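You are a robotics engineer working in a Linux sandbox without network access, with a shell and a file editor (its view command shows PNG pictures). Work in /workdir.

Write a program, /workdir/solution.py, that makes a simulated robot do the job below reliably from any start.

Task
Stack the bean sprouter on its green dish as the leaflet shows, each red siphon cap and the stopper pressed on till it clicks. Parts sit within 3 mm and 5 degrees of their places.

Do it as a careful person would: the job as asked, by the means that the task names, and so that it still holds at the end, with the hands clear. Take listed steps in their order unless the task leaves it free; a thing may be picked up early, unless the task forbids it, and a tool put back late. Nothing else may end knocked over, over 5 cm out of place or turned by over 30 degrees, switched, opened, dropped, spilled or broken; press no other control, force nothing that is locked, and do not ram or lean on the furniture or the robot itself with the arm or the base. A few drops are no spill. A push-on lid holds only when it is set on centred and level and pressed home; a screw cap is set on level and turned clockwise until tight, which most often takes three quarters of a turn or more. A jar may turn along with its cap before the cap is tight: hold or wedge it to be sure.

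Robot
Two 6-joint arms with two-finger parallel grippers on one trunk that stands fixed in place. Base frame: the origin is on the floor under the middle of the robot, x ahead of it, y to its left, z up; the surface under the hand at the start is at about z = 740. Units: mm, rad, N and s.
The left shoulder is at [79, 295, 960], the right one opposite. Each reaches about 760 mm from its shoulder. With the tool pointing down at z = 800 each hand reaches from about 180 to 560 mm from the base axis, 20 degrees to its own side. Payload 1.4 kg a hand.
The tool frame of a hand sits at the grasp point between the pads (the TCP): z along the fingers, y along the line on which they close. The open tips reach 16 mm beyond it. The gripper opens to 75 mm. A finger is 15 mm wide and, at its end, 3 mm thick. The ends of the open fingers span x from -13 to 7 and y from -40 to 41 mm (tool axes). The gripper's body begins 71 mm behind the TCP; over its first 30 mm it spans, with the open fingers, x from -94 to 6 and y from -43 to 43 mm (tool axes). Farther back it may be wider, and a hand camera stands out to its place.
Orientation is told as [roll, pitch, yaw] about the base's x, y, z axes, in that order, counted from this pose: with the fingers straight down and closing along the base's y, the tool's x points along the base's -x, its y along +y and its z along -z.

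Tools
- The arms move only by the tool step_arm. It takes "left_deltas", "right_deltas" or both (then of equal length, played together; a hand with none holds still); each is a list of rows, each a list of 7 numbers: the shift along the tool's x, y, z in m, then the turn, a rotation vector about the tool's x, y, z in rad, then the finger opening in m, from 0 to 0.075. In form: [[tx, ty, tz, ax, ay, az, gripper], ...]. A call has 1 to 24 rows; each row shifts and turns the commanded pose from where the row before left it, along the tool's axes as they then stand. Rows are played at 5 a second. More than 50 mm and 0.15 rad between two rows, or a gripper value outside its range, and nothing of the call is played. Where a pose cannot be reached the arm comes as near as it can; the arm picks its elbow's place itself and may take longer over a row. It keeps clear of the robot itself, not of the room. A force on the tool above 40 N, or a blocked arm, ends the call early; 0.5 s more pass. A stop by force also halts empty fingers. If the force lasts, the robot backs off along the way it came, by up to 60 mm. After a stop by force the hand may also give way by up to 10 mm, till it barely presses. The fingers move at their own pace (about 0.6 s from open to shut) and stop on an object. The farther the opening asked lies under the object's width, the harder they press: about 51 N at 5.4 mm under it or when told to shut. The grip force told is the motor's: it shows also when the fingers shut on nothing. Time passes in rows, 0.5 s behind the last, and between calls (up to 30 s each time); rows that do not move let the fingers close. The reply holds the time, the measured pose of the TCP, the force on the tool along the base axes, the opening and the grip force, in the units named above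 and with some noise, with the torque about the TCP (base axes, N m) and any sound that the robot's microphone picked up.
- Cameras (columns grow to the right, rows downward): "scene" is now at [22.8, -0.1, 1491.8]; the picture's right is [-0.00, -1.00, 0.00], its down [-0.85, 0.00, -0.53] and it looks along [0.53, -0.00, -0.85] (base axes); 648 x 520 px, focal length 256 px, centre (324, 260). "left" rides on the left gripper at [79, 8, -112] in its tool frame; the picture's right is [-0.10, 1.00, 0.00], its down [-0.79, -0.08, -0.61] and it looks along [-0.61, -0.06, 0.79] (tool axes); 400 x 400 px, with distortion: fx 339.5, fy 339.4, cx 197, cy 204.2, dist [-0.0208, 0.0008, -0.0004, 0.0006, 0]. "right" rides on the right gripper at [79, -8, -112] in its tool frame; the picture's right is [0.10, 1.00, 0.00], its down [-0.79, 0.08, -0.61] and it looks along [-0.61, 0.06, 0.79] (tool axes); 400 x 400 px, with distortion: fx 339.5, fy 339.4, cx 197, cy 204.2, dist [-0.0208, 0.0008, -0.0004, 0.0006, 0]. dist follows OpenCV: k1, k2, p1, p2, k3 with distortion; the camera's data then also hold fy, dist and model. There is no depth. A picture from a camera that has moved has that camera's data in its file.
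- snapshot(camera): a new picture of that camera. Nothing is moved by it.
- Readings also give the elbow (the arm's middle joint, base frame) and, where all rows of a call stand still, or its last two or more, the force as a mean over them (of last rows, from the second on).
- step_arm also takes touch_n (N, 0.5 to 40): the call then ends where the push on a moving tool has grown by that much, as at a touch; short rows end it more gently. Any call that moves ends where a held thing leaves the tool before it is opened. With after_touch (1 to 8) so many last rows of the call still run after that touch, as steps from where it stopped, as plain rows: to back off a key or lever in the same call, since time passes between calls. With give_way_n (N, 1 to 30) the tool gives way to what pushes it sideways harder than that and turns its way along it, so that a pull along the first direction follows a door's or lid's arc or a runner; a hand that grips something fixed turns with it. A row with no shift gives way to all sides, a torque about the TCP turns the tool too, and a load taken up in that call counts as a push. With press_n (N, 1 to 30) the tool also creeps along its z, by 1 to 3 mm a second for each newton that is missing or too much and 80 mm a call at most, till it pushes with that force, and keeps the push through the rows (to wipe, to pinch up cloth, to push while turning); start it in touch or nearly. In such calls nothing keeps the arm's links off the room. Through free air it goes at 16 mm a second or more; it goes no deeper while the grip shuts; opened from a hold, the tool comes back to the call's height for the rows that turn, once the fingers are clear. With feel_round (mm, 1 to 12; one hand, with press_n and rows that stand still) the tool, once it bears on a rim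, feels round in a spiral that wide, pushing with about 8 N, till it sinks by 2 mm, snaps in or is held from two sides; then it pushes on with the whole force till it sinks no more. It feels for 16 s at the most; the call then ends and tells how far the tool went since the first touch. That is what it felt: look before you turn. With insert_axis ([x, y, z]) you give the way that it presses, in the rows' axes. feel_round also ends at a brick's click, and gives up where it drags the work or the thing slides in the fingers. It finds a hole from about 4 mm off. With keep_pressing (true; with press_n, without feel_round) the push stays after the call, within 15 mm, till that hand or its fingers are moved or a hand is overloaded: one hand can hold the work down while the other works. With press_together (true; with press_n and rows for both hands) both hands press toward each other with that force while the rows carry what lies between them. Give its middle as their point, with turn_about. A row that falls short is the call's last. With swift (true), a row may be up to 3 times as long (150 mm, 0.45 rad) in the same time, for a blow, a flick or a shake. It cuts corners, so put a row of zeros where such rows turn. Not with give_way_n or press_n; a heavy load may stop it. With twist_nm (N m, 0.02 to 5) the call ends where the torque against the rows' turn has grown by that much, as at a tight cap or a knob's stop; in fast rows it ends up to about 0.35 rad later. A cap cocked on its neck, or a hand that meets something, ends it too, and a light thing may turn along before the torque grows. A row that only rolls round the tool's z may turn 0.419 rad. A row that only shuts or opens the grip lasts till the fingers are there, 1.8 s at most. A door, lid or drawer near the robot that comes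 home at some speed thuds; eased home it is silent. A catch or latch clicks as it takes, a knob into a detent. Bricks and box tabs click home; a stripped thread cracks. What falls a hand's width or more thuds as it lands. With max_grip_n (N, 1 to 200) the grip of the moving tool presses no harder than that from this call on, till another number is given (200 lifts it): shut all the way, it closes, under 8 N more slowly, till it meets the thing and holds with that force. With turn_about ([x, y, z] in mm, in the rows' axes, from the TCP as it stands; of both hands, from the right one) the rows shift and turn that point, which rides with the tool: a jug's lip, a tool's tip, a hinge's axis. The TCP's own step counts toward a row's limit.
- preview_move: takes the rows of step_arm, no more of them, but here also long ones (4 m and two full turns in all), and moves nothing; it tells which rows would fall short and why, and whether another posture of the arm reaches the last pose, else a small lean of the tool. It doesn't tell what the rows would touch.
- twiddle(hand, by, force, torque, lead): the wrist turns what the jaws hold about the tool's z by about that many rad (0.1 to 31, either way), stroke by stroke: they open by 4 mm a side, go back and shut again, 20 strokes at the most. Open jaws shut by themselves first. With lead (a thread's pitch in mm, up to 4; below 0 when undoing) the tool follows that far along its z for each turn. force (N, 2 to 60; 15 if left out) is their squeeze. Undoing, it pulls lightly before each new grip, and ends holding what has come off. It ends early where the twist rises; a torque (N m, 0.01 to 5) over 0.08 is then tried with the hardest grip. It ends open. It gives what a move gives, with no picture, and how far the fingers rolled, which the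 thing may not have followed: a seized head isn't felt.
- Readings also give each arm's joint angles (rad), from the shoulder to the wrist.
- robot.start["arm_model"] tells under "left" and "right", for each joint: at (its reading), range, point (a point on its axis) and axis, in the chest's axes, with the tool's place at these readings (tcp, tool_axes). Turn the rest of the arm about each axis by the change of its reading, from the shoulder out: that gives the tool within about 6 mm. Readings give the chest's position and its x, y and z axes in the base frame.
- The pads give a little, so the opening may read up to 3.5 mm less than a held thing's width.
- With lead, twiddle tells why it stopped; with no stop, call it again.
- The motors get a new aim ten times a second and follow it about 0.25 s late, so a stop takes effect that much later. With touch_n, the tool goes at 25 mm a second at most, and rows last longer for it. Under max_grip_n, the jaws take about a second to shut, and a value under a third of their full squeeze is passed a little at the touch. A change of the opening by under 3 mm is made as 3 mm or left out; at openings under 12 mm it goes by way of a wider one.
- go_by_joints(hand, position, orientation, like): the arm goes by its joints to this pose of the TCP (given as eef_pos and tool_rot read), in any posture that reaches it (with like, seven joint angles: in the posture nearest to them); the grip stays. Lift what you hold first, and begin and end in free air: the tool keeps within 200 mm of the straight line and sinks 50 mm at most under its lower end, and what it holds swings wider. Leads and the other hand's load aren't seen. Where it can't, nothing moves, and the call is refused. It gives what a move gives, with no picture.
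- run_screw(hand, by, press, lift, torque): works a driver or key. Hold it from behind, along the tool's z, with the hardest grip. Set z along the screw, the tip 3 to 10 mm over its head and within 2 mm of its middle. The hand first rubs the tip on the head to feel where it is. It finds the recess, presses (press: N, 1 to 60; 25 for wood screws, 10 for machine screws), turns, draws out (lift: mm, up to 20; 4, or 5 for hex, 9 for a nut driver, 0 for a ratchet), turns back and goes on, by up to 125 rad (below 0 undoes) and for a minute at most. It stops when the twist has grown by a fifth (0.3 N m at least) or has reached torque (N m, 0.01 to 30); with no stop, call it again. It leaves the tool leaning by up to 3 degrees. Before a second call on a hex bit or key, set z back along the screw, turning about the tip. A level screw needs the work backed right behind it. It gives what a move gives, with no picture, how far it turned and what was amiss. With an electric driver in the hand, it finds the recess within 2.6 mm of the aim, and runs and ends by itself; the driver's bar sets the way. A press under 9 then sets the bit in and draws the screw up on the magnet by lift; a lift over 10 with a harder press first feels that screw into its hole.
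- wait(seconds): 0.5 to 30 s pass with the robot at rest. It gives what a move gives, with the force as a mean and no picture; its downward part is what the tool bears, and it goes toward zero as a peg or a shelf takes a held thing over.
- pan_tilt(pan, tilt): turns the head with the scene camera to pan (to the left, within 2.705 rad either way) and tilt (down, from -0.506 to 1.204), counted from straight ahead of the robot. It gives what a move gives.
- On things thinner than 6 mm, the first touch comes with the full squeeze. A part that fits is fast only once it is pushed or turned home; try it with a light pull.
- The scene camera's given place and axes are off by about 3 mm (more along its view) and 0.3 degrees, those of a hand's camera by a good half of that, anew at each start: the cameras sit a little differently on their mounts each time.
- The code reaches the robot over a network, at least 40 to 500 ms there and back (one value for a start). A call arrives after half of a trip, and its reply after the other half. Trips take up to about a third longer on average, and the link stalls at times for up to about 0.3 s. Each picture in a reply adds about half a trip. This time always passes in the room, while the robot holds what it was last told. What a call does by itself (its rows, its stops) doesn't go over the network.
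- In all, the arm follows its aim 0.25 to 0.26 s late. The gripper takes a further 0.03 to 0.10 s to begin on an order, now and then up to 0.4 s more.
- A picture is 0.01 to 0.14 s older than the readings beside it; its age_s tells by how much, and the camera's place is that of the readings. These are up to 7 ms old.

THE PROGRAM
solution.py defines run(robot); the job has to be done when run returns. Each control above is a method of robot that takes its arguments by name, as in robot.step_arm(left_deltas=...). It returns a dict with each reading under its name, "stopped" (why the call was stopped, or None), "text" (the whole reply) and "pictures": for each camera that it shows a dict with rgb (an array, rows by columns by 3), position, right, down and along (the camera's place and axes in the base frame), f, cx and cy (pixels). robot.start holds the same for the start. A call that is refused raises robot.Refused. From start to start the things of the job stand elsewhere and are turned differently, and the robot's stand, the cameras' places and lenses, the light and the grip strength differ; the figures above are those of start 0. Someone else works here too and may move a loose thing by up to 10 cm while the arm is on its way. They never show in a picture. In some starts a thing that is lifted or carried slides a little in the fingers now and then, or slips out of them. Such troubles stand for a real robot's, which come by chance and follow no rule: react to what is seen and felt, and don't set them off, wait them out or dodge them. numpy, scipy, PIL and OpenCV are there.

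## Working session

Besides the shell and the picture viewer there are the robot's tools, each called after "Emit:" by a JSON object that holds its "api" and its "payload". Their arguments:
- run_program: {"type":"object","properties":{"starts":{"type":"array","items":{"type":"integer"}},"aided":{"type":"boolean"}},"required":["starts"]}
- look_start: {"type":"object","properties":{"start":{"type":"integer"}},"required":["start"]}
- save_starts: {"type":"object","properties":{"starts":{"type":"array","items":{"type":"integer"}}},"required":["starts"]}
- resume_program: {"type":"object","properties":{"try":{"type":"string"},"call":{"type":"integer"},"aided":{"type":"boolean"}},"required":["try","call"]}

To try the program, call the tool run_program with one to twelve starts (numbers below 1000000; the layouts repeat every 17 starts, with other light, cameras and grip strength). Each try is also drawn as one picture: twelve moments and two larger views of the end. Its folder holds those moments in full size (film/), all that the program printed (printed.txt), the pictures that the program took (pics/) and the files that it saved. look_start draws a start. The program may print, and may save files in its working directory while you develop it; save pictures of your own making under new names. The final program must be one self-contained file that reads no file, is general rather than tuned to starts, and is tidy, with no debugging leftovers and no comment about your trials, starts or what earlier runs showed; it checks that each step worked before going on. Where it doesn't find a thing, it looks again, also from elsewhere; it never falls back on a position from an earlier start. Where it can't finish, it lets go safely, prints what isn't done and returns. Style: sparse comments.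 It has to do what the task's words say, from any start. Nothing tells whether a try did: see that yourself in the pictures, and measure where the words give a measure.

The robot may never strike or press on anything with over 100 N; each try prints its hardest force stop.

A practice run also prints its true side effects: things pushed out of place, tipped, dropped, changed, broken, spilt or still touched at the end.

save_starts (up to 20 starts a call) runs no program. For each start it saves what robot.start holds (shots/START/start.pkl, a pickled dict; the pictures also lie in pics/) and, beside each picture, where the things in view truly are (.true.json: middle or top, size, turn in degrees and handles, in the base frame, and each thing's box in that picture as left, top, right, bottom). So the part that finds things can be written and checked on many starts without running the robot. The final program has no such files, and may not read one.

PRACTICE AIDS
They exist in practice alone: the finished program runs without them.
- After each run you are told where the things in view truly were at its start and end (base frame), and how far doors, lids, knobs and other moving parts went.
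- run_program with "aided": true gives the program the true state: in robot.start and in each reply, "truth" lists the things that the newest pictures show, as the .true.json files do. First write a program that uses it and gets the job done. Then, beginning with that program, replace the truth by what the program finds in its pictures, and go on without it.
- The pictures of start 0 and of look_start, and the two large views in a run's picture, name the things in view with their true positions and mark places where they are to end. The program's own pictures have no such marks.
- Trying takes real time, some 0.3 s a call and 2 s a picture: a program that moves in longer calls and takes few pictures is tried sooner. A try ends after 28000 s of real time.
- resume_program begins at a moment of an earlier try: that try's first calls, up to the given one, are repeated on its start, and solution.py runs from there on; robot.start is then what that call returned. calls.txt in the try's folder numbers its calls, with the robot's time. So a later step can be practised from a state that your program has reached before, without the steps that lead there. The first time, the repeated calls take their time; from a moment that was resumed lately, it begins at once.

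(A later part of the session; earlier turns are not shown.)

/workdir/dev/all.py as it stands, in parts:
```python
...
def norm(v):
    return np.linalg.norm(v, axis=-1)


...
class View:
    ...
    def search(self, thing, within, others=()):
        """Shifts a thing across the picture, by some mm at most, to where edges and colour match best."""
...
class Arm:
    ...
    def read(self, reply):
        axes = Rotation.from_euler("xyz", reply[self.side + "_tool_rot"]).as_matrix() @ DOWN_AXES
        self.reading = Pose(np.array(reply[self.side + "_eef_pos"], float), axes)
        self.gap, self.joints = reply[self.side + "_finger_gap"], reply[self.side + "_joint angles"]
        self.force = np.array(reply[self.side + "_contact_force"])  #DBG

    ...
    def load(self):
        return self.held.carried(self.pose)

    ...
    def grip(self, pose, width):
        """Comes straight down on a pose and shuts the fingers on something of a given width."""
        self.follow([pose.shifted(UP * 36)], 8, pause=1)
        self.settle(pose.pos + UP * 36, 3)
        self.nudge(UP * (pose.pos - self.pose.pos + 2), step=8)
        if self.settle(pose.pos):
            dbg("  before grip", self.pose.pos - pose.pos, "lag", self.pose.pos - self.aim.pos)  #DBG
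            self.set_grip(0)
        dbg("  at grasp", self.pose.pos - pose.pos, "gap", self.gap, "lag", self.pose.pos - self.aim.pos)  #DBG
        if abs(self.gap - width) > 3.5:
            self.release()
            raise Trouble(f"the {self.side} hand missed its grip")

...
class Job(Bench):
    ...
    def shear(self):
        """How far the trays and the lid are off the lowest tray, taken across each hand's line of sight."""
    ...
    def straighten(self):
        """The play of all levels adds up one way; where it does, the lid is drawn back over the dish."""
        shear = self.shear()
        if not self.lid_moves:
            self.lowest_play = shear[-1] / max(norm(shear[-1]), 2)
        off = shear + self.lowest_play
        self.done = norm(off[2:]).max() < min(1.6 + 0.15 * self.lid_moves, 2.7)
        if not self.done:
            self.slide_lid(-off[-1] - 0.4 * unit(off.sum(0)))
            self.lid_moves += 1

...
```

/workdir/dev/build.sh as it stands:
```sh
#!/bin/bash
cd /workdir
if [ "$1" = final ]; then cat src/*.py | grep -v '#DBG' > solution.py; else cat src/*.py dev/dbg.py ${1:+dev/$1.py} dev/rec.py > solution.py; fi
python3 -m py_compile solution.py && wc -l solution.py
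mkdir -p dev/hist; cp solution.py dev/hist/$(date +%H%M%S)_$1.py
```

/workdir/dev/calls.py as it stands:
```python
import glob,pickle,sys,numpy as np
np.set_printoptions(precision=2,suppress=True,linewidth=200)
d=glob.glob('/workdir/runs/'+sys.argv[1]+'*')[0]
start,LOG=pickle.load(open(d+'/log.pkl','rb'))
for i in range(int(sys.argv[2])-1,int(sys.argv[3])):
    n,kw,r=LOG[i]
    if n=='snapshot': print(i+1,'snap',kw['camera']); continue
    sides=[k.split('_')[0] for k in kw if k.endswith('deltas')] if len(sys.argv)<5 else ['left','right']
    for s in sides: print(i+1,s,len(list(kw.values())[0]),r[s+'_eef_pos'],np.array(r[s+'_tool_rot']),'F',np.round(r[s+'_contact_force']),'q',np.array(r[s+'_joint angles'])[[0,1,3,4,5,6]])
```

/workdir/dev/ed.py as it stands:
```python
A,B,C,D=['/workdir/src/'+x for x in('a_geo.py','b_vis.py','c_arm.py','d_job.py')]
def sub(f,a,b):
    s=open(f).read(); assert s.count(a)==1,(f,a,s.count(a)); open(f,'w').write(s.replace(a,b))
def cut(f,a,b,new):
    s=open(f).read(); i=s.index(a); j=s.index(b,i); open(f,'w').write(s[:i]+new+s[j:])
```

```bash
cd /workdir; sed -n 28,52p runs/042_start67/notes.txt | cut -c1-420; python3 dev/calls.py 042_start67 72 82 | cut -c1-300 | head -30; ls runs/042_start67 runs/042_start67/pics | head -40
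```

```text
[53]   held dish [  0.6 -62.3  32.2] tilt[-19.1   0.7] m0.75 moved 0.40 0.42 4.50 8 False
[53]   held dish [ -2. -64.  34.] tilt[-19.4   0.4] m0.41 moved 3.64 0.62 4.50 16 False
[53]   held dish [ 18.7 -57.2  51.3] tilt[-20.1   0.4] m0.25 moved 26.68 1.36 4.50 24 False
[55]   down at [ 0.7 -1.1  6.1] lag [-5.4  9.4  9.8]
[61] survey dish [418.3  25.4 740. ] tilt[0. 0.] m0.97 | lid [ 414.6 -225.8  740. ] tilt[0. 0.] m0.94 tray [379.  215.4 740. ] tilt[0. 0.] m1.00 tray [634.7 222.6 740. ] tilt[0. 0.] m0.92 tray [ 624.9 -277.2  740. ] tilt[0. 0.] m0.89 siphon cap [ 406. -118.  740.] tilt[0. 0.] m0.91 siphon cap [ 564. -150.  740.] tilt[0. 0.] m0.85 siphon cap [ 612. -100.  740.] tilt[0. 0.] m0.84 stopper [510. 146. 740.] tilt[0. 0.] m0
[61] site 1.66 [418.3  25.4 740. ] stopper [510. 146. 740.] tilt[0. 0.] m0.99
[61] PICK stopper [510. 146. 740.] tilt[0. 0.] m0.99 left [ 0. 15.  0.] 0.48
[64]   seen stopper [506.1 140.5 742.4] tilt[0.  0.1] m0.94 stopper 501 144 740 t0
[66]   seen stopper [506.3 139.6 743.3] tilt[-0.   0.1] m0.98 stopper 501 144 740 t0
[70]   before grip [ 0.2  0.4 -0.6] lag [2.  0.9 3. ]
[71]   at grasp [-0.6  0.  -1. ] gap 27.60 lag [1.2 0.5 2.6]
[73]   held stopper [ 5.4  0.1 31.9] tilt[-15.3  -1.5] m0.93 moved 1.04 1.13 27.60 0 True
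[73] PUT stopper [472. 152. 740.] tilt[-0.  0.] m0.93
[75]   held stopper [ 5.5  0.2 32. ] tilt[-15.6  -1.9] m0.91 moved 0.15 0.52 27.60 0 True
[77]   down at [ 2.5  2.1 19.3] lag [12.1 -1.7 22.4]
[77] TROUBLE something lies under the stopper
[78] PUT stopper [496. 212. 740.] tilt[ 0. -0.] m0.91
[80]   held stopper [ 5.6  0.4 31.8] tilt[-15.7  -2.5] m0.90 moved 0.22 0.58 27.60 0 True
[82]   down at [ 3.  -0.8  5. ] lag [ 3.3 -0.6  8.4]
[88] survey dish [418.4  25.7 740. ] tilt[0. 0.] m0.96 | lid [ 414.5 -225.8  740. ] tilt[0. 0.] m0.94 tray [349.5 247.  740. ] tilt[0. 0.] m0.99 tray [ 624.9 -277.1  740. ] tilt[0. 0.] m0.89 tray [523.7 294.7 740. ] tilt[0. 0.] m0.88 siphon cap [ 406. -118.  740.] tilt[0. 0.] m0.91 siphon cap [ 612. -100.  740.] tilt[0. 0.] m0.85 siphon cap [ 564. -150.  740.] tilt[0. 0.] m0.84 stopper [502. 220. 740.] tilt[0. 0.] m0
[88] site 0.16 [418.4  25.7 740. ]
[88] PICK tray [349.5 247.  740. ] tilt[0. 0.] m0.99 left [ 0. 15.  0.] 0.30
[90]   seen tray [352.7 233.8 741.5] tilt[0.3 0.3] m0.91 tray 346 246 740 t0
[92]   seen tray [352.7 234.7 742.3] tilt[-0.3  0. ] m0.79 tray 346 246 740 t0
[97]   before grip [ 0.2 -0.1  0.3] lag [1.1 0.8 3.1]
72 left 5 [496.5, 151.0, 782.0] [-0.01 -0.18 -0.33] F [ 7. -2. -2.] q [0.33 0.91 1.29 0.77 1.56 0.  ]
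73 snap left
74 left 8 [475.0, 159.6, 800.1] [-0.03 -0.23 -0.34] F [-0. -0.  5.] q [ 0.32  0.74  1.52  0.65  1.54 -0.02]
75 snap left
76 left 3 [475.5, 161.3, 799.6] [-0.02 -0.26 -0.34] F [ 3. -1.  4.] q [ 0.31  0.72  1.56  0.6   1.54 -0.03]
77 left 11 [470.7, 164.7, 782.2] [-0.02 -0.24 -0.35] F [-0.  0.  8.] q [ 0.31  0.75  1.59  0.56  1.55 -0.04]
78 left 8 [465.6, 166.1, 799.3] [-0.02 -0.22 -0.34] F [ 0. -1. -2.] q [ 0.31  0.72  1.56  0.64  1.54 -0.03]
79 left 10 [489.4, 222.8, 789.1] [-0.04 -0.2  -0.19] F [-1. -1.  0.] q [ 0.16  0.79  1.49  0.67  1.52 -0.03]
80 snap left
81 left 2 [489.0, 222.6, 785.8] [-0.04 -0.19 -0.19] F [-2. -0.  0.] q [ 0.16  0.8   1.49  0.67  1.52 -0.03]
82 left 11 [495.0, 221.5, 767.7] [-0.04 -0.21 -0.19] F [-0. -1.  2.] q [ 0.16  0.83  1.5   0.59  1.52 -0.03]
runs/042_start67:
calls.txt
film
film.png
log.pkl
notes.txt
pics
printed.txt
solution.py

runs/042_start67/pics:
000_left.json
000_left.png
000_right.json
000_right.png
000_scene.json
000_scene.png
005_scene.json
005_scene.png
009_left.json
009_left.png
016_right.json
016_right.png
020_scene.json
020_scene.png
024_right.json
024_right.png
026_right.json
026_right.png
035_right.json
035_right.png
037_right.json
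037_right.png
051_scene.json
051_scene.png
055_left.json
055_left.png
057_left.json
057_left.png
065_left.json
```

```bash
cd /workdir; sed -n 228,262p runs/042_start125/notes.txt | cut -c1-300; cat dev/t48.py; python3 dev/t48.py 042 | head -20
```

```text
[368]      press 25 [ 2.2 -0.8  2.8] [ 1.2  1.2 -1.1] True
[376]   stack 10 0.93 [-2.7 -1.   0. ]
[376] survey dish [447.7  -2.5 740. ] tilt[0. 0.] m0.95 | 146
[379]   sees left lid [445.8  -8.1 882.4] tilt[0.1 0.4] m0.98 [1.1 0.2 0. ] [ 5.   0.4 -0.9]
[383]   sees right lid [447.2   1.6 880.3] tilt[-0.9  1.3] m0.87 [-2.1  1.3  0. ] [ 3.2 -4.  -1.9]
[384] SHEAR [-2.6 -2.1] [-2.6 -1.2] [-1.3  0.6] dish 446 -4 740 t0 ; stopper 443 -4 900 t0
[386]   sees left lid [445.6  -7.6 882.8] tilt[0.1 0.3] m0.96 [1.1 0.2 0. ] [ 5.   0.4 -0.9]
[393]   before grip [-0.1  0.6  0.5] lag [-0.1 -0.6  3.8]
[394]   at grasp [-0.5  0.2 -1.1] gap 31.40 lag [-0.5 -1.   2.2]
[396]      shear [-4.3 -1.9  0. ] lag [ 0.  -0.2  2.1] 31.40 dish 446 -4 740 t0 ; stopper 442 -3 900 t0
[398]      shear [-4.2 -1.8  0. ] lag [-2.1 -1.6  1.9] 31.40 dish 446 -4 740 t0 ; stopper 442 -3 900 t0
[400]      shear [-2.7 -0.8  0. ] lag [-2.6 -2.   1.8] 31.40 dish 446 -4 740 t0 ; stopper 443 -2 900 t0
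[402]      shear [-1.   0.5  0. ] lag [-2.3 -1.5  2. ] 31.40 dish 446 -4 740 t0 ; stopper 445 -1 900 t0
[404]      shear [-0.4  0.7  0. ] lag [-2.2 -1.2  2. ] 31.40 dish 446 -4 740 t0 ; stopper 446 0 900 t0
[406]      shear [-0.3  0.5  0. ] lag [-2.4 -0.9  2.1] 31.40 dish 446 -4 740 t0 ; stopper 446 0 900 t0
[413]   stack 10 0.93 [0.3 2.9 0. ]
[413] survey dish [447.7  -2.5 740. ] tilt[0. 0.] m0.95 | 146
[416]   sees left lid [448.5  -4.4 882.9] tilt[-0. -0.] m0.93 [1.1 0.2 0. ] [ 5.   0.4 -0.9]
[420]   sees right lid [450.    6.2 883.1] tilt[-0.4  0. ] m0.90 [-0.8  1.2  0. ] [ 4.7 -5.7 -0.9]
[421] SHEAR [0.6 2.3] [-0.1  2. ] [-0.8  1.1] dish 446 -4 740 t0 ; stopper 446 -1 900 t0
import glob,pickle,numpy as np,sys
np.set_printoptions(suppress=True,precision=2,linewidth=200)
R=[]
for d in sorted(sum([glob.glob('/workdir/runs/%s*'%p) for p in sys.argv[1:]],[])):
    try: N=open(d+'/notes.txt').read()
    except: continue
    if 'SHEAR' not in N: continue
    st,log=pickle.load(open(d+'/log.pkl','rb'))
    T=[r['truth'] for n,kw,r in log if n=='snapshot'][-1]
    ts=sorted([t for t in T if t['name'].startswith('sprout') and 'stopper' not in t['name']],key=lambda t:t['centre'][2])
    if len(ts)!=5: continue
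    P=np.array([t['centre'][:2] for t in ts]); o=P[1:]-P[0]
    R.append(o)
    m=np.linalg.norm(o,axis=1)
    if m.max()>2.5: print(d[14:],o.tolist(),[l.split('SHEAR')[1][:40] for l in N.split('\n') if 'SHEAR' in l])
R=np.array(R); print(len(R)); print('mean',R.mean(0).tolist()); print('std',R.std(0).round(2).tolist()); print('norm mean',np.linalg.norm(R,axis=2).mean(0))
042_start125 [[-1.0, 1.0], [-2.0, 2.0], [-1.0, 3.0], [0.0, 3.0]] [' [-2.6 -2.1] [-2.6 -1.2] [-1.3  0.6] dis', ' [0.6 2.3] [-0.1  2. ] [-0.8  1.1] dish ']
8
mean [[-1.0, 0.0], [-1.375, 0.375], [-0.625, 0.5], [0.625, 0.625]]
std [[0.0, 0.71], [0.7, 0.86], [0.48, 1.32], [0.48, 1.22]]
norm mean [1.21 1.57 1.21 1.43]
```

```bash
cd /workdir; cat > dev/t51.py <<'EOF'
import pickle,sys,numpy as np
st,log=pickle.load(open('/workdir/runs/%s/log.pkl'%sys.argv[1],'rb'))
a,b=int(sys.argv[2]),int(sys.argv[3])
for i,(n,kw,r) in enumerate(log,1):
    if a<=i<=b and n=='snapshot':
        print(i,kw['camera'],[(t['name'][-10:],t['centre']) for t in r['truth'] if 'tray' in t['name'] or 'stopper' in t['name']])
EOF
python3 dev/t51.py 042_start67 1 92 | cut -c1-260; grep -n survey runs/042_start67/notes.txt | head -4 | sed -e 's/tilt\[0. 0.\]//g' | cut -c1-330
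```

```text
4 scene [('uting tray', [375.0, 214.0, 762.0]), ('uting tray', [627.0, 220.0, 762.0]), ('uting tray', [616.0, -273.0, 762.0]), ('er stopper', [501.0, 144.0, 752.0])]
7 left [('uting tray', [375.0, 214.0, 762.0]), ('uting tray', [627.0, 220.0, 762.0]), ('uting tray', [616.0, -273.0, 762.0]), ('er stopper', [501.0, 144.0, 752.0])]
12 right [('uting tray', [375.0, 214.0, 762.0]), ('uting tray', [627.0, 220.0, 762.0]), ('uting tray', [616.0, -273.0, 762.0]), ('er stopper', [501.0, 144.0, 752.0])]
15 scene [('uting tray', [375.0, 214.0, 762.0]), ('uting tray', [627.0, 220.0, 762.0]), ('uting tray', [616.0, -273.0, 762.0]), ('er stopper', [501.0, 144.0, 752.0])]
18 right [('uting tray', [375.0, 214.0, 762.0]), ('uting tray', [627.0, 220.0, 762.0]), ('uting tray', [616.0, -273.0, 762.0]), ('er stopper', [501.0, 144.0, 752.0])]
20 right [('uting tray', [375.0, 214.0, 762.0]), ('uting tray', [627.0, 220.0, 762.0]), ('uting tray', [616.0, -273.0, 762.0]), ('er stopper', [501.0, 144.0, 752.0])]
27 right [('uting tray', [375.0, 214.0, 762.0]), ('uting tray', [627.0, 220.0, 762.0]), ('uting tray', [616.0, -273.0, 762.0]), ('er stopper', [501.0, 144.0, 752.0])]
29 right [('uting tray', [375.0, 214.0, 762.0]), ('uting tray', [627.0, 220.0, 762.0]), ('uting tray', [616.0, -273.0, 762.0]), ('er stopper', [501.0, 144.0, 752.0])]
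40 scene [('uting tray', [375.0, 214.0, 762.0]), ('uting tray', [627.0, 220.0, 762.0]), ('uting tray', [616.0, -273.0, 762.0]), ('er stopper', [501.0, 144.0, 752.0])]
43 left [('uting tray', [375.0, 214.0, 762.0]), ('uting tray', [627.0, 220.0, 762.0]), ('uting tray', [616.0, -273.0, 762.0]), ('er stopper', [501.0, 144.0, 752.0])]
45 left [('uting tray', [375.0, 214.0, 762.0]), ('uting tray', [627.0, 220.0, 762.0]), ('uting tray', [616.0, -273.0, 762.0]), ('er stopper', [501.0, 144.0, 752.0])]
51 left [('uting tray', [375.0, 214.0, 762.0]), ('uting tray', [627.0, 220.0, 762.0]), ('uting tray', [616.0, -273.0, 762.0]), ('er stopper', [501.0, 144.0, 752.0])]
53 left [('uting tray', [375.0, 214.0, 762.0]), ('uting tray', [627.0, 220.0, 762.0]), ('uting tray', [616.0, -273.0, 762.0]), ('er stopper', [501.0, 144.0, 752.0])]
61 scene [('uting tray', [375.0, 214.0, 762.0]), ('uting tray', [627.0, 220.0, 762.0]), ('uting tray', [616.0, -273.0, 762.0]), ('er stopper', [501.0, 144.0, 752.0])]
64 left [('uting tray', [375.0, 214.0, 762.0]), ('uting tray', [627.0, 220.0, 762.0]), ('uting tray', [616.0, -273.0, 762.0]), ('er stopper', [501.0, 144.0, 752.0])]
66 left [('uting tray', [375.0, 214.0, 762.0]), ('uting tray', [537.0, 225.0, 762.0]), ('uting tray', [616.0, -273.0, 762.0]), ('er stopper', [501.0, 144.0, 752.0])]
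73 left [('uting tray', [375.0, 214.0, 762.0]), ('uting tray', [527.0, 217.0, 779.0]), ('uting tray', [616.0, -273.0, 762.0]), ('er stopper', [493.0, 147.0, 766.0])]
75 left [('uting tray', [378.0, 213.0, 772.0]), ('uting tray', [507.0, 222.0, 799.0]), ('uting tray', [616.0, -273.0, 762.0]), ('er stopper', [472.0, 152.0, 786.0])]
80 left [('uting tray', [346.0, 246.0, 762.0]), ('uting tray', [511.0, 292.0, 786.0]), ('uting tray', [616.0, -273.0, 762.0]), ('er stopper', [486.0, 218.0, 775.0])]
88 scene [('uting tray', [346.0, 246.0, 762.0]), ('uting tray', [517.0, 292.0, 762.0]), ('uting tray', [616.0, -273.0, 762.0]), ('er stopper', [495.0, 216.0, 752.0])]
90 left [('uting tray', [346.0, 246.0, 762.0]), ('uting tray', [517.0, 292.0, 762.0]), ('uting tray', [616.0, -273.0, 762.0]), ('er stopper', [495.0, 216.0, 752.0])]
92 left [('uting tray', [346.0, 246.0, 762.0]), ('uting tray', [517.0, 292.0, 762.0]), ('uting tray', [616.0, -273.0, 762.0]), ('er stopper', [495.0, 216.0, 752.0])]
1:[4] survey dish [521.9  22.6 740. ]  m0.96 | lid [ 414.6 -225.8  740. ]  m0.94 tray [378.9 215.3 740. ]  m1.00 tray [634.8 222.6 740. ]  m0.92 tray [ 624.9 -277.2  740. ]  m0.89 siphon cap [398.  -4. 740.]  m0.87 siphon cap [ 564. -150.  740.]  m0.86 siphon cap [ 612. -100.  740.]  m0.85 stopper [510. 146. 740.]  m0.98 161
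4:[15] survey dish [522.   22.8 740. ]  m0.96 | lid [ 414.6 -225.7  740. ]  m0.94 tray [378.8 215.3 740. ]  m1.00 tray [634.7 222.7 740. ]  m0.92 tray [ 625.  -277.2  740. ]  m0.89 siphon cap [398.  -4. 740.]  m0.87 siphon cap [ 564. -150.  740.]  m0.84 siphon cap [ 612. -100.  740.]  m0.84 stopper [510. 146. 740.]  m0.99 161
15:[40] survey dish [521.9  22.9 740. ]  m0.96 | lid [ 414.6 -225.9  740. ]  m0.94 tray [378.9 215.5 740. ]  m1.00 tray [634.8 222.7 740. ]  m0.92 tray [ 625.  -277.3  740. ]  m0.89 siphon cap [ 406. -118.  740.]  m0.91 siphon cap [ 612. -100.  740.]  m0.85 siphon cap [ 562. -148.  740.]  m0.84 stopper [510. 146. 740.]  m0.99 16
32:[61] survey dish [418.3  25.4 740. ]  m0.97 | lid [ 414.6 -225.8  740. ]  m0.94 tray [379.  215.4 740. ]  m1.00 tray [634.7 222.6 740. ]  m0.92 tray [ 624.9 -277.2  740. ]  m0.89 siphon cap [ 406. -118.  740.]  m0.91 siphon cap [ 564. -150.  740.]  m0.85 siphon cap [ 612. -100.  740.]  m0.84 stopper [510. 146. 740.]  m0.99 16
```

```bash
cd /workdir; cat > dev/t52.py <<'EOF'
import glob,re,collections,numpy as np
G=collections.defaultdict(list)
for d in sorted(glob.glob('/workdir/runs/0[2-4]*')):
    try: N=open(d+'/notes.txt').read().split('\n')
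    except: continue
    cur=None
    for l in N:
        m=re.search(r'PICK (siphon cap|stopper|tray|lid|dish) \[.*?\] tilt\[(.*?)\]',l)
        if m:
            t=np.hypot(*map(float,m.group(2).split()))
            cur=m.group(1)+(' tilted' if t>5 else '')
        if 'SHEAR' in l: cur='knob'
        m=re.search(r'at grasp .* gap ([\d.]+)',l)
        if m and cur: G[cur].append((float(m.group(1)),d[14:]))
for k,v in G.items():
    g=np.array([x[0] for x in v]); med=np.median(g)
    print(k,len(g),np.percentile(g,[1,5,50,95,99]).round(1),[x for x in v if abs(x[0]-med)>0.9][:14])
EOF
python3 dev/t52.py | cut -c1-600
```

```text
dish 104 [3.4 3.6 4.4 4.8 4.8] [(3.4, '025_start96'), (3.4, '026_start96'), (3.4, '031_start143'), (3.5, '032_start147')]
tray 278 [3.  3.1 3.8 4.2 4.3] [(28.5, '025_start95'), (2.8, '026_start100')]
siphon cap 374 [18.8 18.9 19.4 19.9 20.1] [(43.9, '021_start69'), (43.2, '021_start71'), (18.2, '024_start91')]
lid 113 [ 0.   0.  31.3 31.9 32. ] [(30.0, '024_start89'), (0.0, '027_start107'), (0.0, '027_start107'), (0.0, '027_start107'), (0.0, '027_start107'), (0.0, '027_start107'), (0.0, '027_start107'), (0.0, '027_start107'), (0.0, '027_start107'), (0.0, '027_start107'), (0.0, '027_start107'), (0.0, '027_start107'), (0.0, '027_start107'), (55.7, '028_start110')]
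stopper 154 [23.8 23.8 24.2 24.5 25.7] [(26.9, '027_start104'), (12.7, '027_start104'), (27.6, '042_start67')]
siphon cap tilted 6 [19.4 19.5 20.  20.2 20.2] []
stopper tilted 10 [24.  24.  24.1 24.5 24.6] []
tray tilted 3 [3.6 3.6 3.9 4.  4. ] []
knob 54 [30.9 31.  31.4 31.9 31.9] []
```

```bash
cd /workdir; cat > dev/t53.py <<'EOF'
import glob,pickle,numpy as np,sys,re,os
np.set_printoptions(suppress=True,precision=2,linewidth=200)
if not os.path.exists('/workdir/dev/t53.pkl'):
    R=[]
    for d in sorted(glob.glob('/workdir/runs/0[2-4]*')):
        try: N=open(d+'/notes.txt').read()
        except: continue
        if 'SHEAR' not in N: continue
        S=[]
        for l in N.split('\n'):
            if 'SHEAR' in l:
                v=[list(map(float,x.split())) for x in re.findall(r'\[([-\d. ]+)\]',l.split('SHEAR')[1])]
                S.append(v)
        if len(S[0])!=3 or len(S[0][0])!=2: continue
        st,log=pickle.load(open(d+'/log.pkl','rb'))
        try: T=[r['truth'] for n,kw,r in log if n=='snapshot'][-1]
        except KeyError: continue
        ts=sorted([t for t in T if t['name'].startswith('sprout') and 'stopper' not in t['name']],key=lambda t:t['centre'][2])
        if len(ts)!=5: continue
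        P=np.array([t['centre'][:2] for t in ts]); o=P[1:]-P[0]
        R.append((d[14:],np.array(S)[:,::-1],o))
    pickle.dump(R,open('/workdir/dev/t53.pkl','wb'))
R=pickle.load(open('/workdir/dev/t53.pkl','rb'))
print(len(R))
first=np.array([r[1][0] for r in R]); last=np.array([r[1][-1] for r in R]); O=np.array([r[2] for r in R])
res=(O[:,2:]-last[:,1:]).mean(1)
print('residual mean',res.mean(0),'std',res.std(0))
def show(name,pred):
    e=np.linalg.norm(res-pred,axis=1); print(name,'rms',np.sqrt((e**2).mean()).round(2),'max',np.sort(e)[-4:])
lim=lambda v,k: v/np.maximum(np.linalg.norm(v,axis=1,keepdims=True),k)
show('zero',0*res); show('const',0*res+res.mean(0))
for g in (0.5,0.75,1):
    show('lid first %g'%g,g*lim(first[:,2],2)); show('t2 first %g'%g,g*lim(first[:,0],1.2)); show('t2 last %g'%g,g*lim(last[:,0],1.2))
    show('t3 first %g'%g,g*lim(first[:,1],2)); show('sum first %g'%g,g*lim(first.sum(1),4))
EOF
python3 dev/t53.py | head -30
```

```text
58
residual mean [-0.76  0.27] std [0.46 0.69]
zero rms 1.15 max [1.64 1.71 1.86 1.95]
const rms 0.83 max [1.3  1.33 1.34 1.83]
lid first 0.5 rms 0.93 max [1.5  1.54 1.54 1.67]
t2 first 0.5 rms 0.89 max [1.35 1.41 1.48 1.61]
t2 last 0.5 rms 0.99 max [1.67 1.67 1.72 1.88]
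t3 first 0.5 rms 0.91 max [1.45 1.51 1.53 1.54]
sum first 0.5 rms 0.9 max [1.39 1.46 1.5  1.64]
lid first 0.75 rms 0.89 max [1.34 1.52 1.55 1.91]
t2 first 0.75 rms 0.81 max [1.3  1.31 1.41 1.45]
t2 last 0.75 rms 0.94 max [1.53 1.74 1.83 2.  ]
t3 first 0.75 rms 0.86 max [1.33 1.44 1.46 1.7 ]
sum first 0.75 rms 0.85 max [1.24 1.39 1.45 1.87]
lid first 1 rms 0.92 max [1.49 1.53 1.63 2.16]
t2 first 1 rms 0.78 max [1.25 1.28 1.34 1.52]
t2 last 1 rms 0.93 max [1.42 1.82 1.95 2.12]
t3 first 1 rms 0.87 max [1.45 1.47 1.48 1.88]
sum first 1 rms 0.88 max [1.44 1.45 1.46 2.11]
```

```bash
cd /workdir; cp -r src dev/src_v6; PYTHONPATH=dev python3 - <<'EOF'
from ed import *
sub(C,"        if abs(self.gap - width) > 3.5:\n","        if not -3.5 < self.gap - width < 1.5:\n")
sub(D,"            self.lowest_play = shear[-1] / max(norm(shear[-1]), 2)\n","            self.lowest_play = shear[1] / max(norm(shear[1]), 1.2)\n")
EOF
diff -r src dev/src_v6; dev/build.sh
```

```text
diff -r src/c_arm.py dev/src_v6/c_arm.py
253c253
<         if not -3.5 < self.gap - width < 1.5:
---
>         if abs(self.gap - width) > 3.5:
diff -r src/d_job.py dev/src_v6/d_job.py
595c595
<             self.lowest_play = shear[1] / max(norm(shear[1]), 1.2)
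---
>             self.lowest_play = shear[-1] / max(norm(shear[-1]), 2)
1447 solution.py
```

Emit:
{"api": "run_program", "payload": {"starts": [67,125,1015,200004], "aided": true}}

```text
start 67: the program ran to its end; ended at 815 s after 479 calls; force stops 0; side effects: none; picture: runs/043_start67/film.png
truly, at the start (base frame, mm): sprouter dish middle [517.0, 22.0, 760.0], turned -91.0 degrees; sprouting tray middle [375.0, 214.0, 762.0], turned -41.0 degrees; sprouting tray middle [627.0, 220.0, 762.0], turned -29.0 degrees; sprouting tray middle [616.0, -273.0, 762.0], turned -169.0 degrees; sprouter lid middle [409.0, -223.0, 753.0], turned 175.0 degrees; siphon cap middle [556.0, -148.0, 751.0], turned 48.0 degrees; siphon cap middle [392.0, -2.0, 751.0], turned -144.0 degrees; siphon cap middle [604.0, -99.0, 751.0], turned 70.0 degrees; sprouter stopper middle [501.0, 144.0, 752.0], turned 105.0 degrees; squeezer strainer middle [390.0, -400.0, 754.0], turned -90.0 degrees; squeezer cover middle [580.0, -410.0, 777.0], turned -90.0 degrees
truly, at the end (base frame, mm): sprouter dish middle [416.0, 24.0, 760.0], turned -105.0 degrees; sprouting tray middle [414.0, 24.0, 795.0], turned -51.0 degrees; sprouting tray middle [414.0, 24.0, 832.0], turned -69.0 degrees; sprouting tray middle [415.0, 24.0, 869.0], turned -68.0 degrees; sprouter lid middle [416.0, 25.0, 897.0], turned -155.0 degrees; sprouter stopper middle [416.0, 25.0, 912.0], turned 95.0 degrees; lemon cone middle [360.0, -510.0, 765.0], turned -90.0 degrees; lime cone middle [360.0, -600.0, 757.0], turned -90.0 degrees; squeezer strainer middle [390.0, -400.0, 754.0], turned -90.0 degrees; squeezer jug middle [480.0, -520.0, 774.0], turned -90.0 degrees; squeezer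 cover middle [580.0, -410.0, 777.0], turned -90.0 degrees
Setback: the stopper is not where it was

start 125: the program ran to its end; ended at 707 s after 424 calls; force stops 0; side effects: none; picture: runs/043_start125/film.png
truly, at the start (base frame, mm): sprouter dish middle [503.0, 38.0, 760.0], turned -2.0 degrees; sprouting tray middle [311.0, 301.0, 762.0], turned -11.0 degrees; sprouting tray middle [515.0, 353.0, 762.0], turned -31.0 degrees; sprouting tray middle [559.0, -176.0, 762.0], turned 108.0 degrees; sprouter lid middle [354.0, -175.0, 753.0], turned 31.0 degrees; siphon cap middle [330.0, 38.0, 751.0], turned -86.0 degrees; siphon cap middle [622.0, 151.0, 751.0], turned 18.0 degrees; siphon cap middle [289.0, 122.0, 751.0], turned -21.0 degrees; sprouter stopper middle [407.0, 139.0, 752.0], turned 153.0 degrees; squeezer strainer middle [340.0, -350.0, 754.0], turned -90.0 degrees; squeezer cover middle [530.0, -360.0, 777.0], turned -90.0 degrees; lemon cone middle [310.0, -460.0, 765.0], turned -90.0 degrees
truly, at the end (base frame, mm): sprouter dish middle [445.0, -3.0, 760.0], turned -13.0 degrees; sprouting tray middle [443.0, -2.0, 795.0], turned -30.0 degrees; sprouting tray middle [443.0, -2.0, 832.0], turned -68.0 degrees; sprouting tray middle [444.0, -2.0, 869.0], turned 132.0 degrees; sprouter lid middle [445.0, -2.0, 897.0], turned 46.0 degrees; sprouter stopper middle [445.0, -2.0, 912.0], turned 122.0 degrees; lemon cone middle [310.0, -460.0, 765.0], turned -90.0 degrees; lime cone middle [310.0, -550.0, 757.0], turned -90.0 degrees; squeezer strainer middle [340.0, -350.0, 754.0], turned -90.0 degrees; squeezer jug middle [430.0, -470.0, 774.0], turned -90.0 degrees; squeezer cover middle [530.0, -360.0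, 777.0], turned -90.0 degrees
Setback: the siphon cap is not where it was

start 1015: the program ran to its end; ended at 768 s after 466 calls; force stops 0; side effects: none; picture: runs/043_start1015/film.png
truly, at the start (base frame, mm): sprouter dish middle [625.0, 6.0, 760.0], turned -6.0 degrees; sprouting tray middle [455.0, 205.0, 762.0], turned -137.0 degrees; sprouting tray middle [670.0, 194.0, 762.0], turned 77.0 degrees; sprouting tray middle [662.0, -285.0, 762.0], turned -43.0 degrees; sprouter lid middle [462.0, -306.0, 753.0], turned -17.0 degrees; siphon cap middle [467.0, -192.0, 751.0], turned -169.0 degrees; siphon cap middle [403.0, -137.0, 751.0], turned 124.0 degrees; siphon cap middle [510.0, -117.0, 751.0], turned 154.0 degrees; sprouter stopper middle [469.0, 40.0, 752.0], turned 61.0 degrees; squeezer strainer middle [440.0, -450.0, 754.0], turned -90.0 degrees
truly, at the end (base frame, mm): sprouter dish middle [461.0, 6.0, 760.0], turned 30.0 degrees; sprouting tray middle [460.0, 5.0, 795.0], turned -151.0 degrees; sprouting tray middle [460.0, 6.0, 869.0], turned 42.0 degrees; sprouting tray middle [460.0, 5.0, 832.0], turned 11.0 degrees; sprouter lid middle [461.0, 6.0, 897.0], turned 21.0 degrees; sprouter stopper middle [461.0, 6.0, 912.0], turned 59.0 degrees; lemon cone middle [410.0, -560.0, 765.0], turned -90.0 degrees; squeezer strainer middle [440.0, -450.0, 754.0], turned -90.0 degrees; lime cone middle [410.0, -650.0, 757.0], turned -90.0 degrees; squeezer jug middle [530.0, -570.0, 774.0], turned -90.0 degrees; squeezer cover middle [630.0, -460.0, 777.0], turned -90.0 degrees

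start 200004: the program ran to its end; ended at 802 s after 461 calls; force stops 0; side effects: none; picture: runs/043_start200004/film.png
truly, at the start (base frame, mm): sprouter dish middle [517.0, 22.0, 760.0], turned -91.0 degrees; sprouting tray middle [375.0, 214.0, 762.0], turned -41.0 degrees; sprouting tray middle [627.0, 220.0, 762.0], turned -29.0 degrees; sprouting tray middle [616.0, -273.0, 762.0], turned -169.0 degrees; sprouter lid middle [409.0, -223.0, 753.0], turned 175.0 degrees; siphon cap middle [556.0, -148.0, 751.0], turned 48.0 degrees; siphon cap middle [392.0, -2.0, 751.0], turned -144.0 degrees; siphon cap middle [604.0, -99.0, 751.0], turned 70.0 degrees; sprouter stopper middle [501.0, 144.0, 752.0], turned 105.0 degrees; lemon cone middle [360.0, -510.0, 765.0], turned -90.0 degrees; squeezer strainer middle [390.0, -400.0, 754.0], turned -90.0 degrees; lime cone middle [360.0, -600.0, 757.0], turned -90.0 degrees; squeezer jug middle [480.0, -520.0, 774.0], turned -90.0 degrees; squeezer cover middle [580.0, -410.0, 777.0], turned -90.0 degrees
truly, at the end (base frame, mm): sprouter dish middle [422.0, 12.0, 760.0], turned -66.0 degrees; sprouting tray middle [421.0, 11.0, 795.0], turned -51.0 degrees; sprouting tray middle [420.0, 11.0, 832.0], turned -70.0 degrees; sprouting tray middle [421.0, 12.0, 869.0], turned -67.0 degrees; sprouter lid middle [422.0, 12.0, 897.0], turned -157.0 degrees; sprouter stopper middle [422.0, 12.0, 912.0], turned 88.0 degrees; lemon cone middle [360.0, -510.0, 765.0], turned -90.0 degrees; lime cone middle [360.0, -600.0, 757.0], turned -90.0 degrees; squeezer strainer middle [390.0, -400.0, 754.0], turned -90.0 degrees; squeezer jug middle [480.0, -520.0, 774.0], turned -90.0 degrees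; squeezer cover middle [580.0, -410.0, 777.0], turned -90.0 degrees
Setback: the dish is not where it was
Setback: the right arm stopped: the dish has slipped out
```

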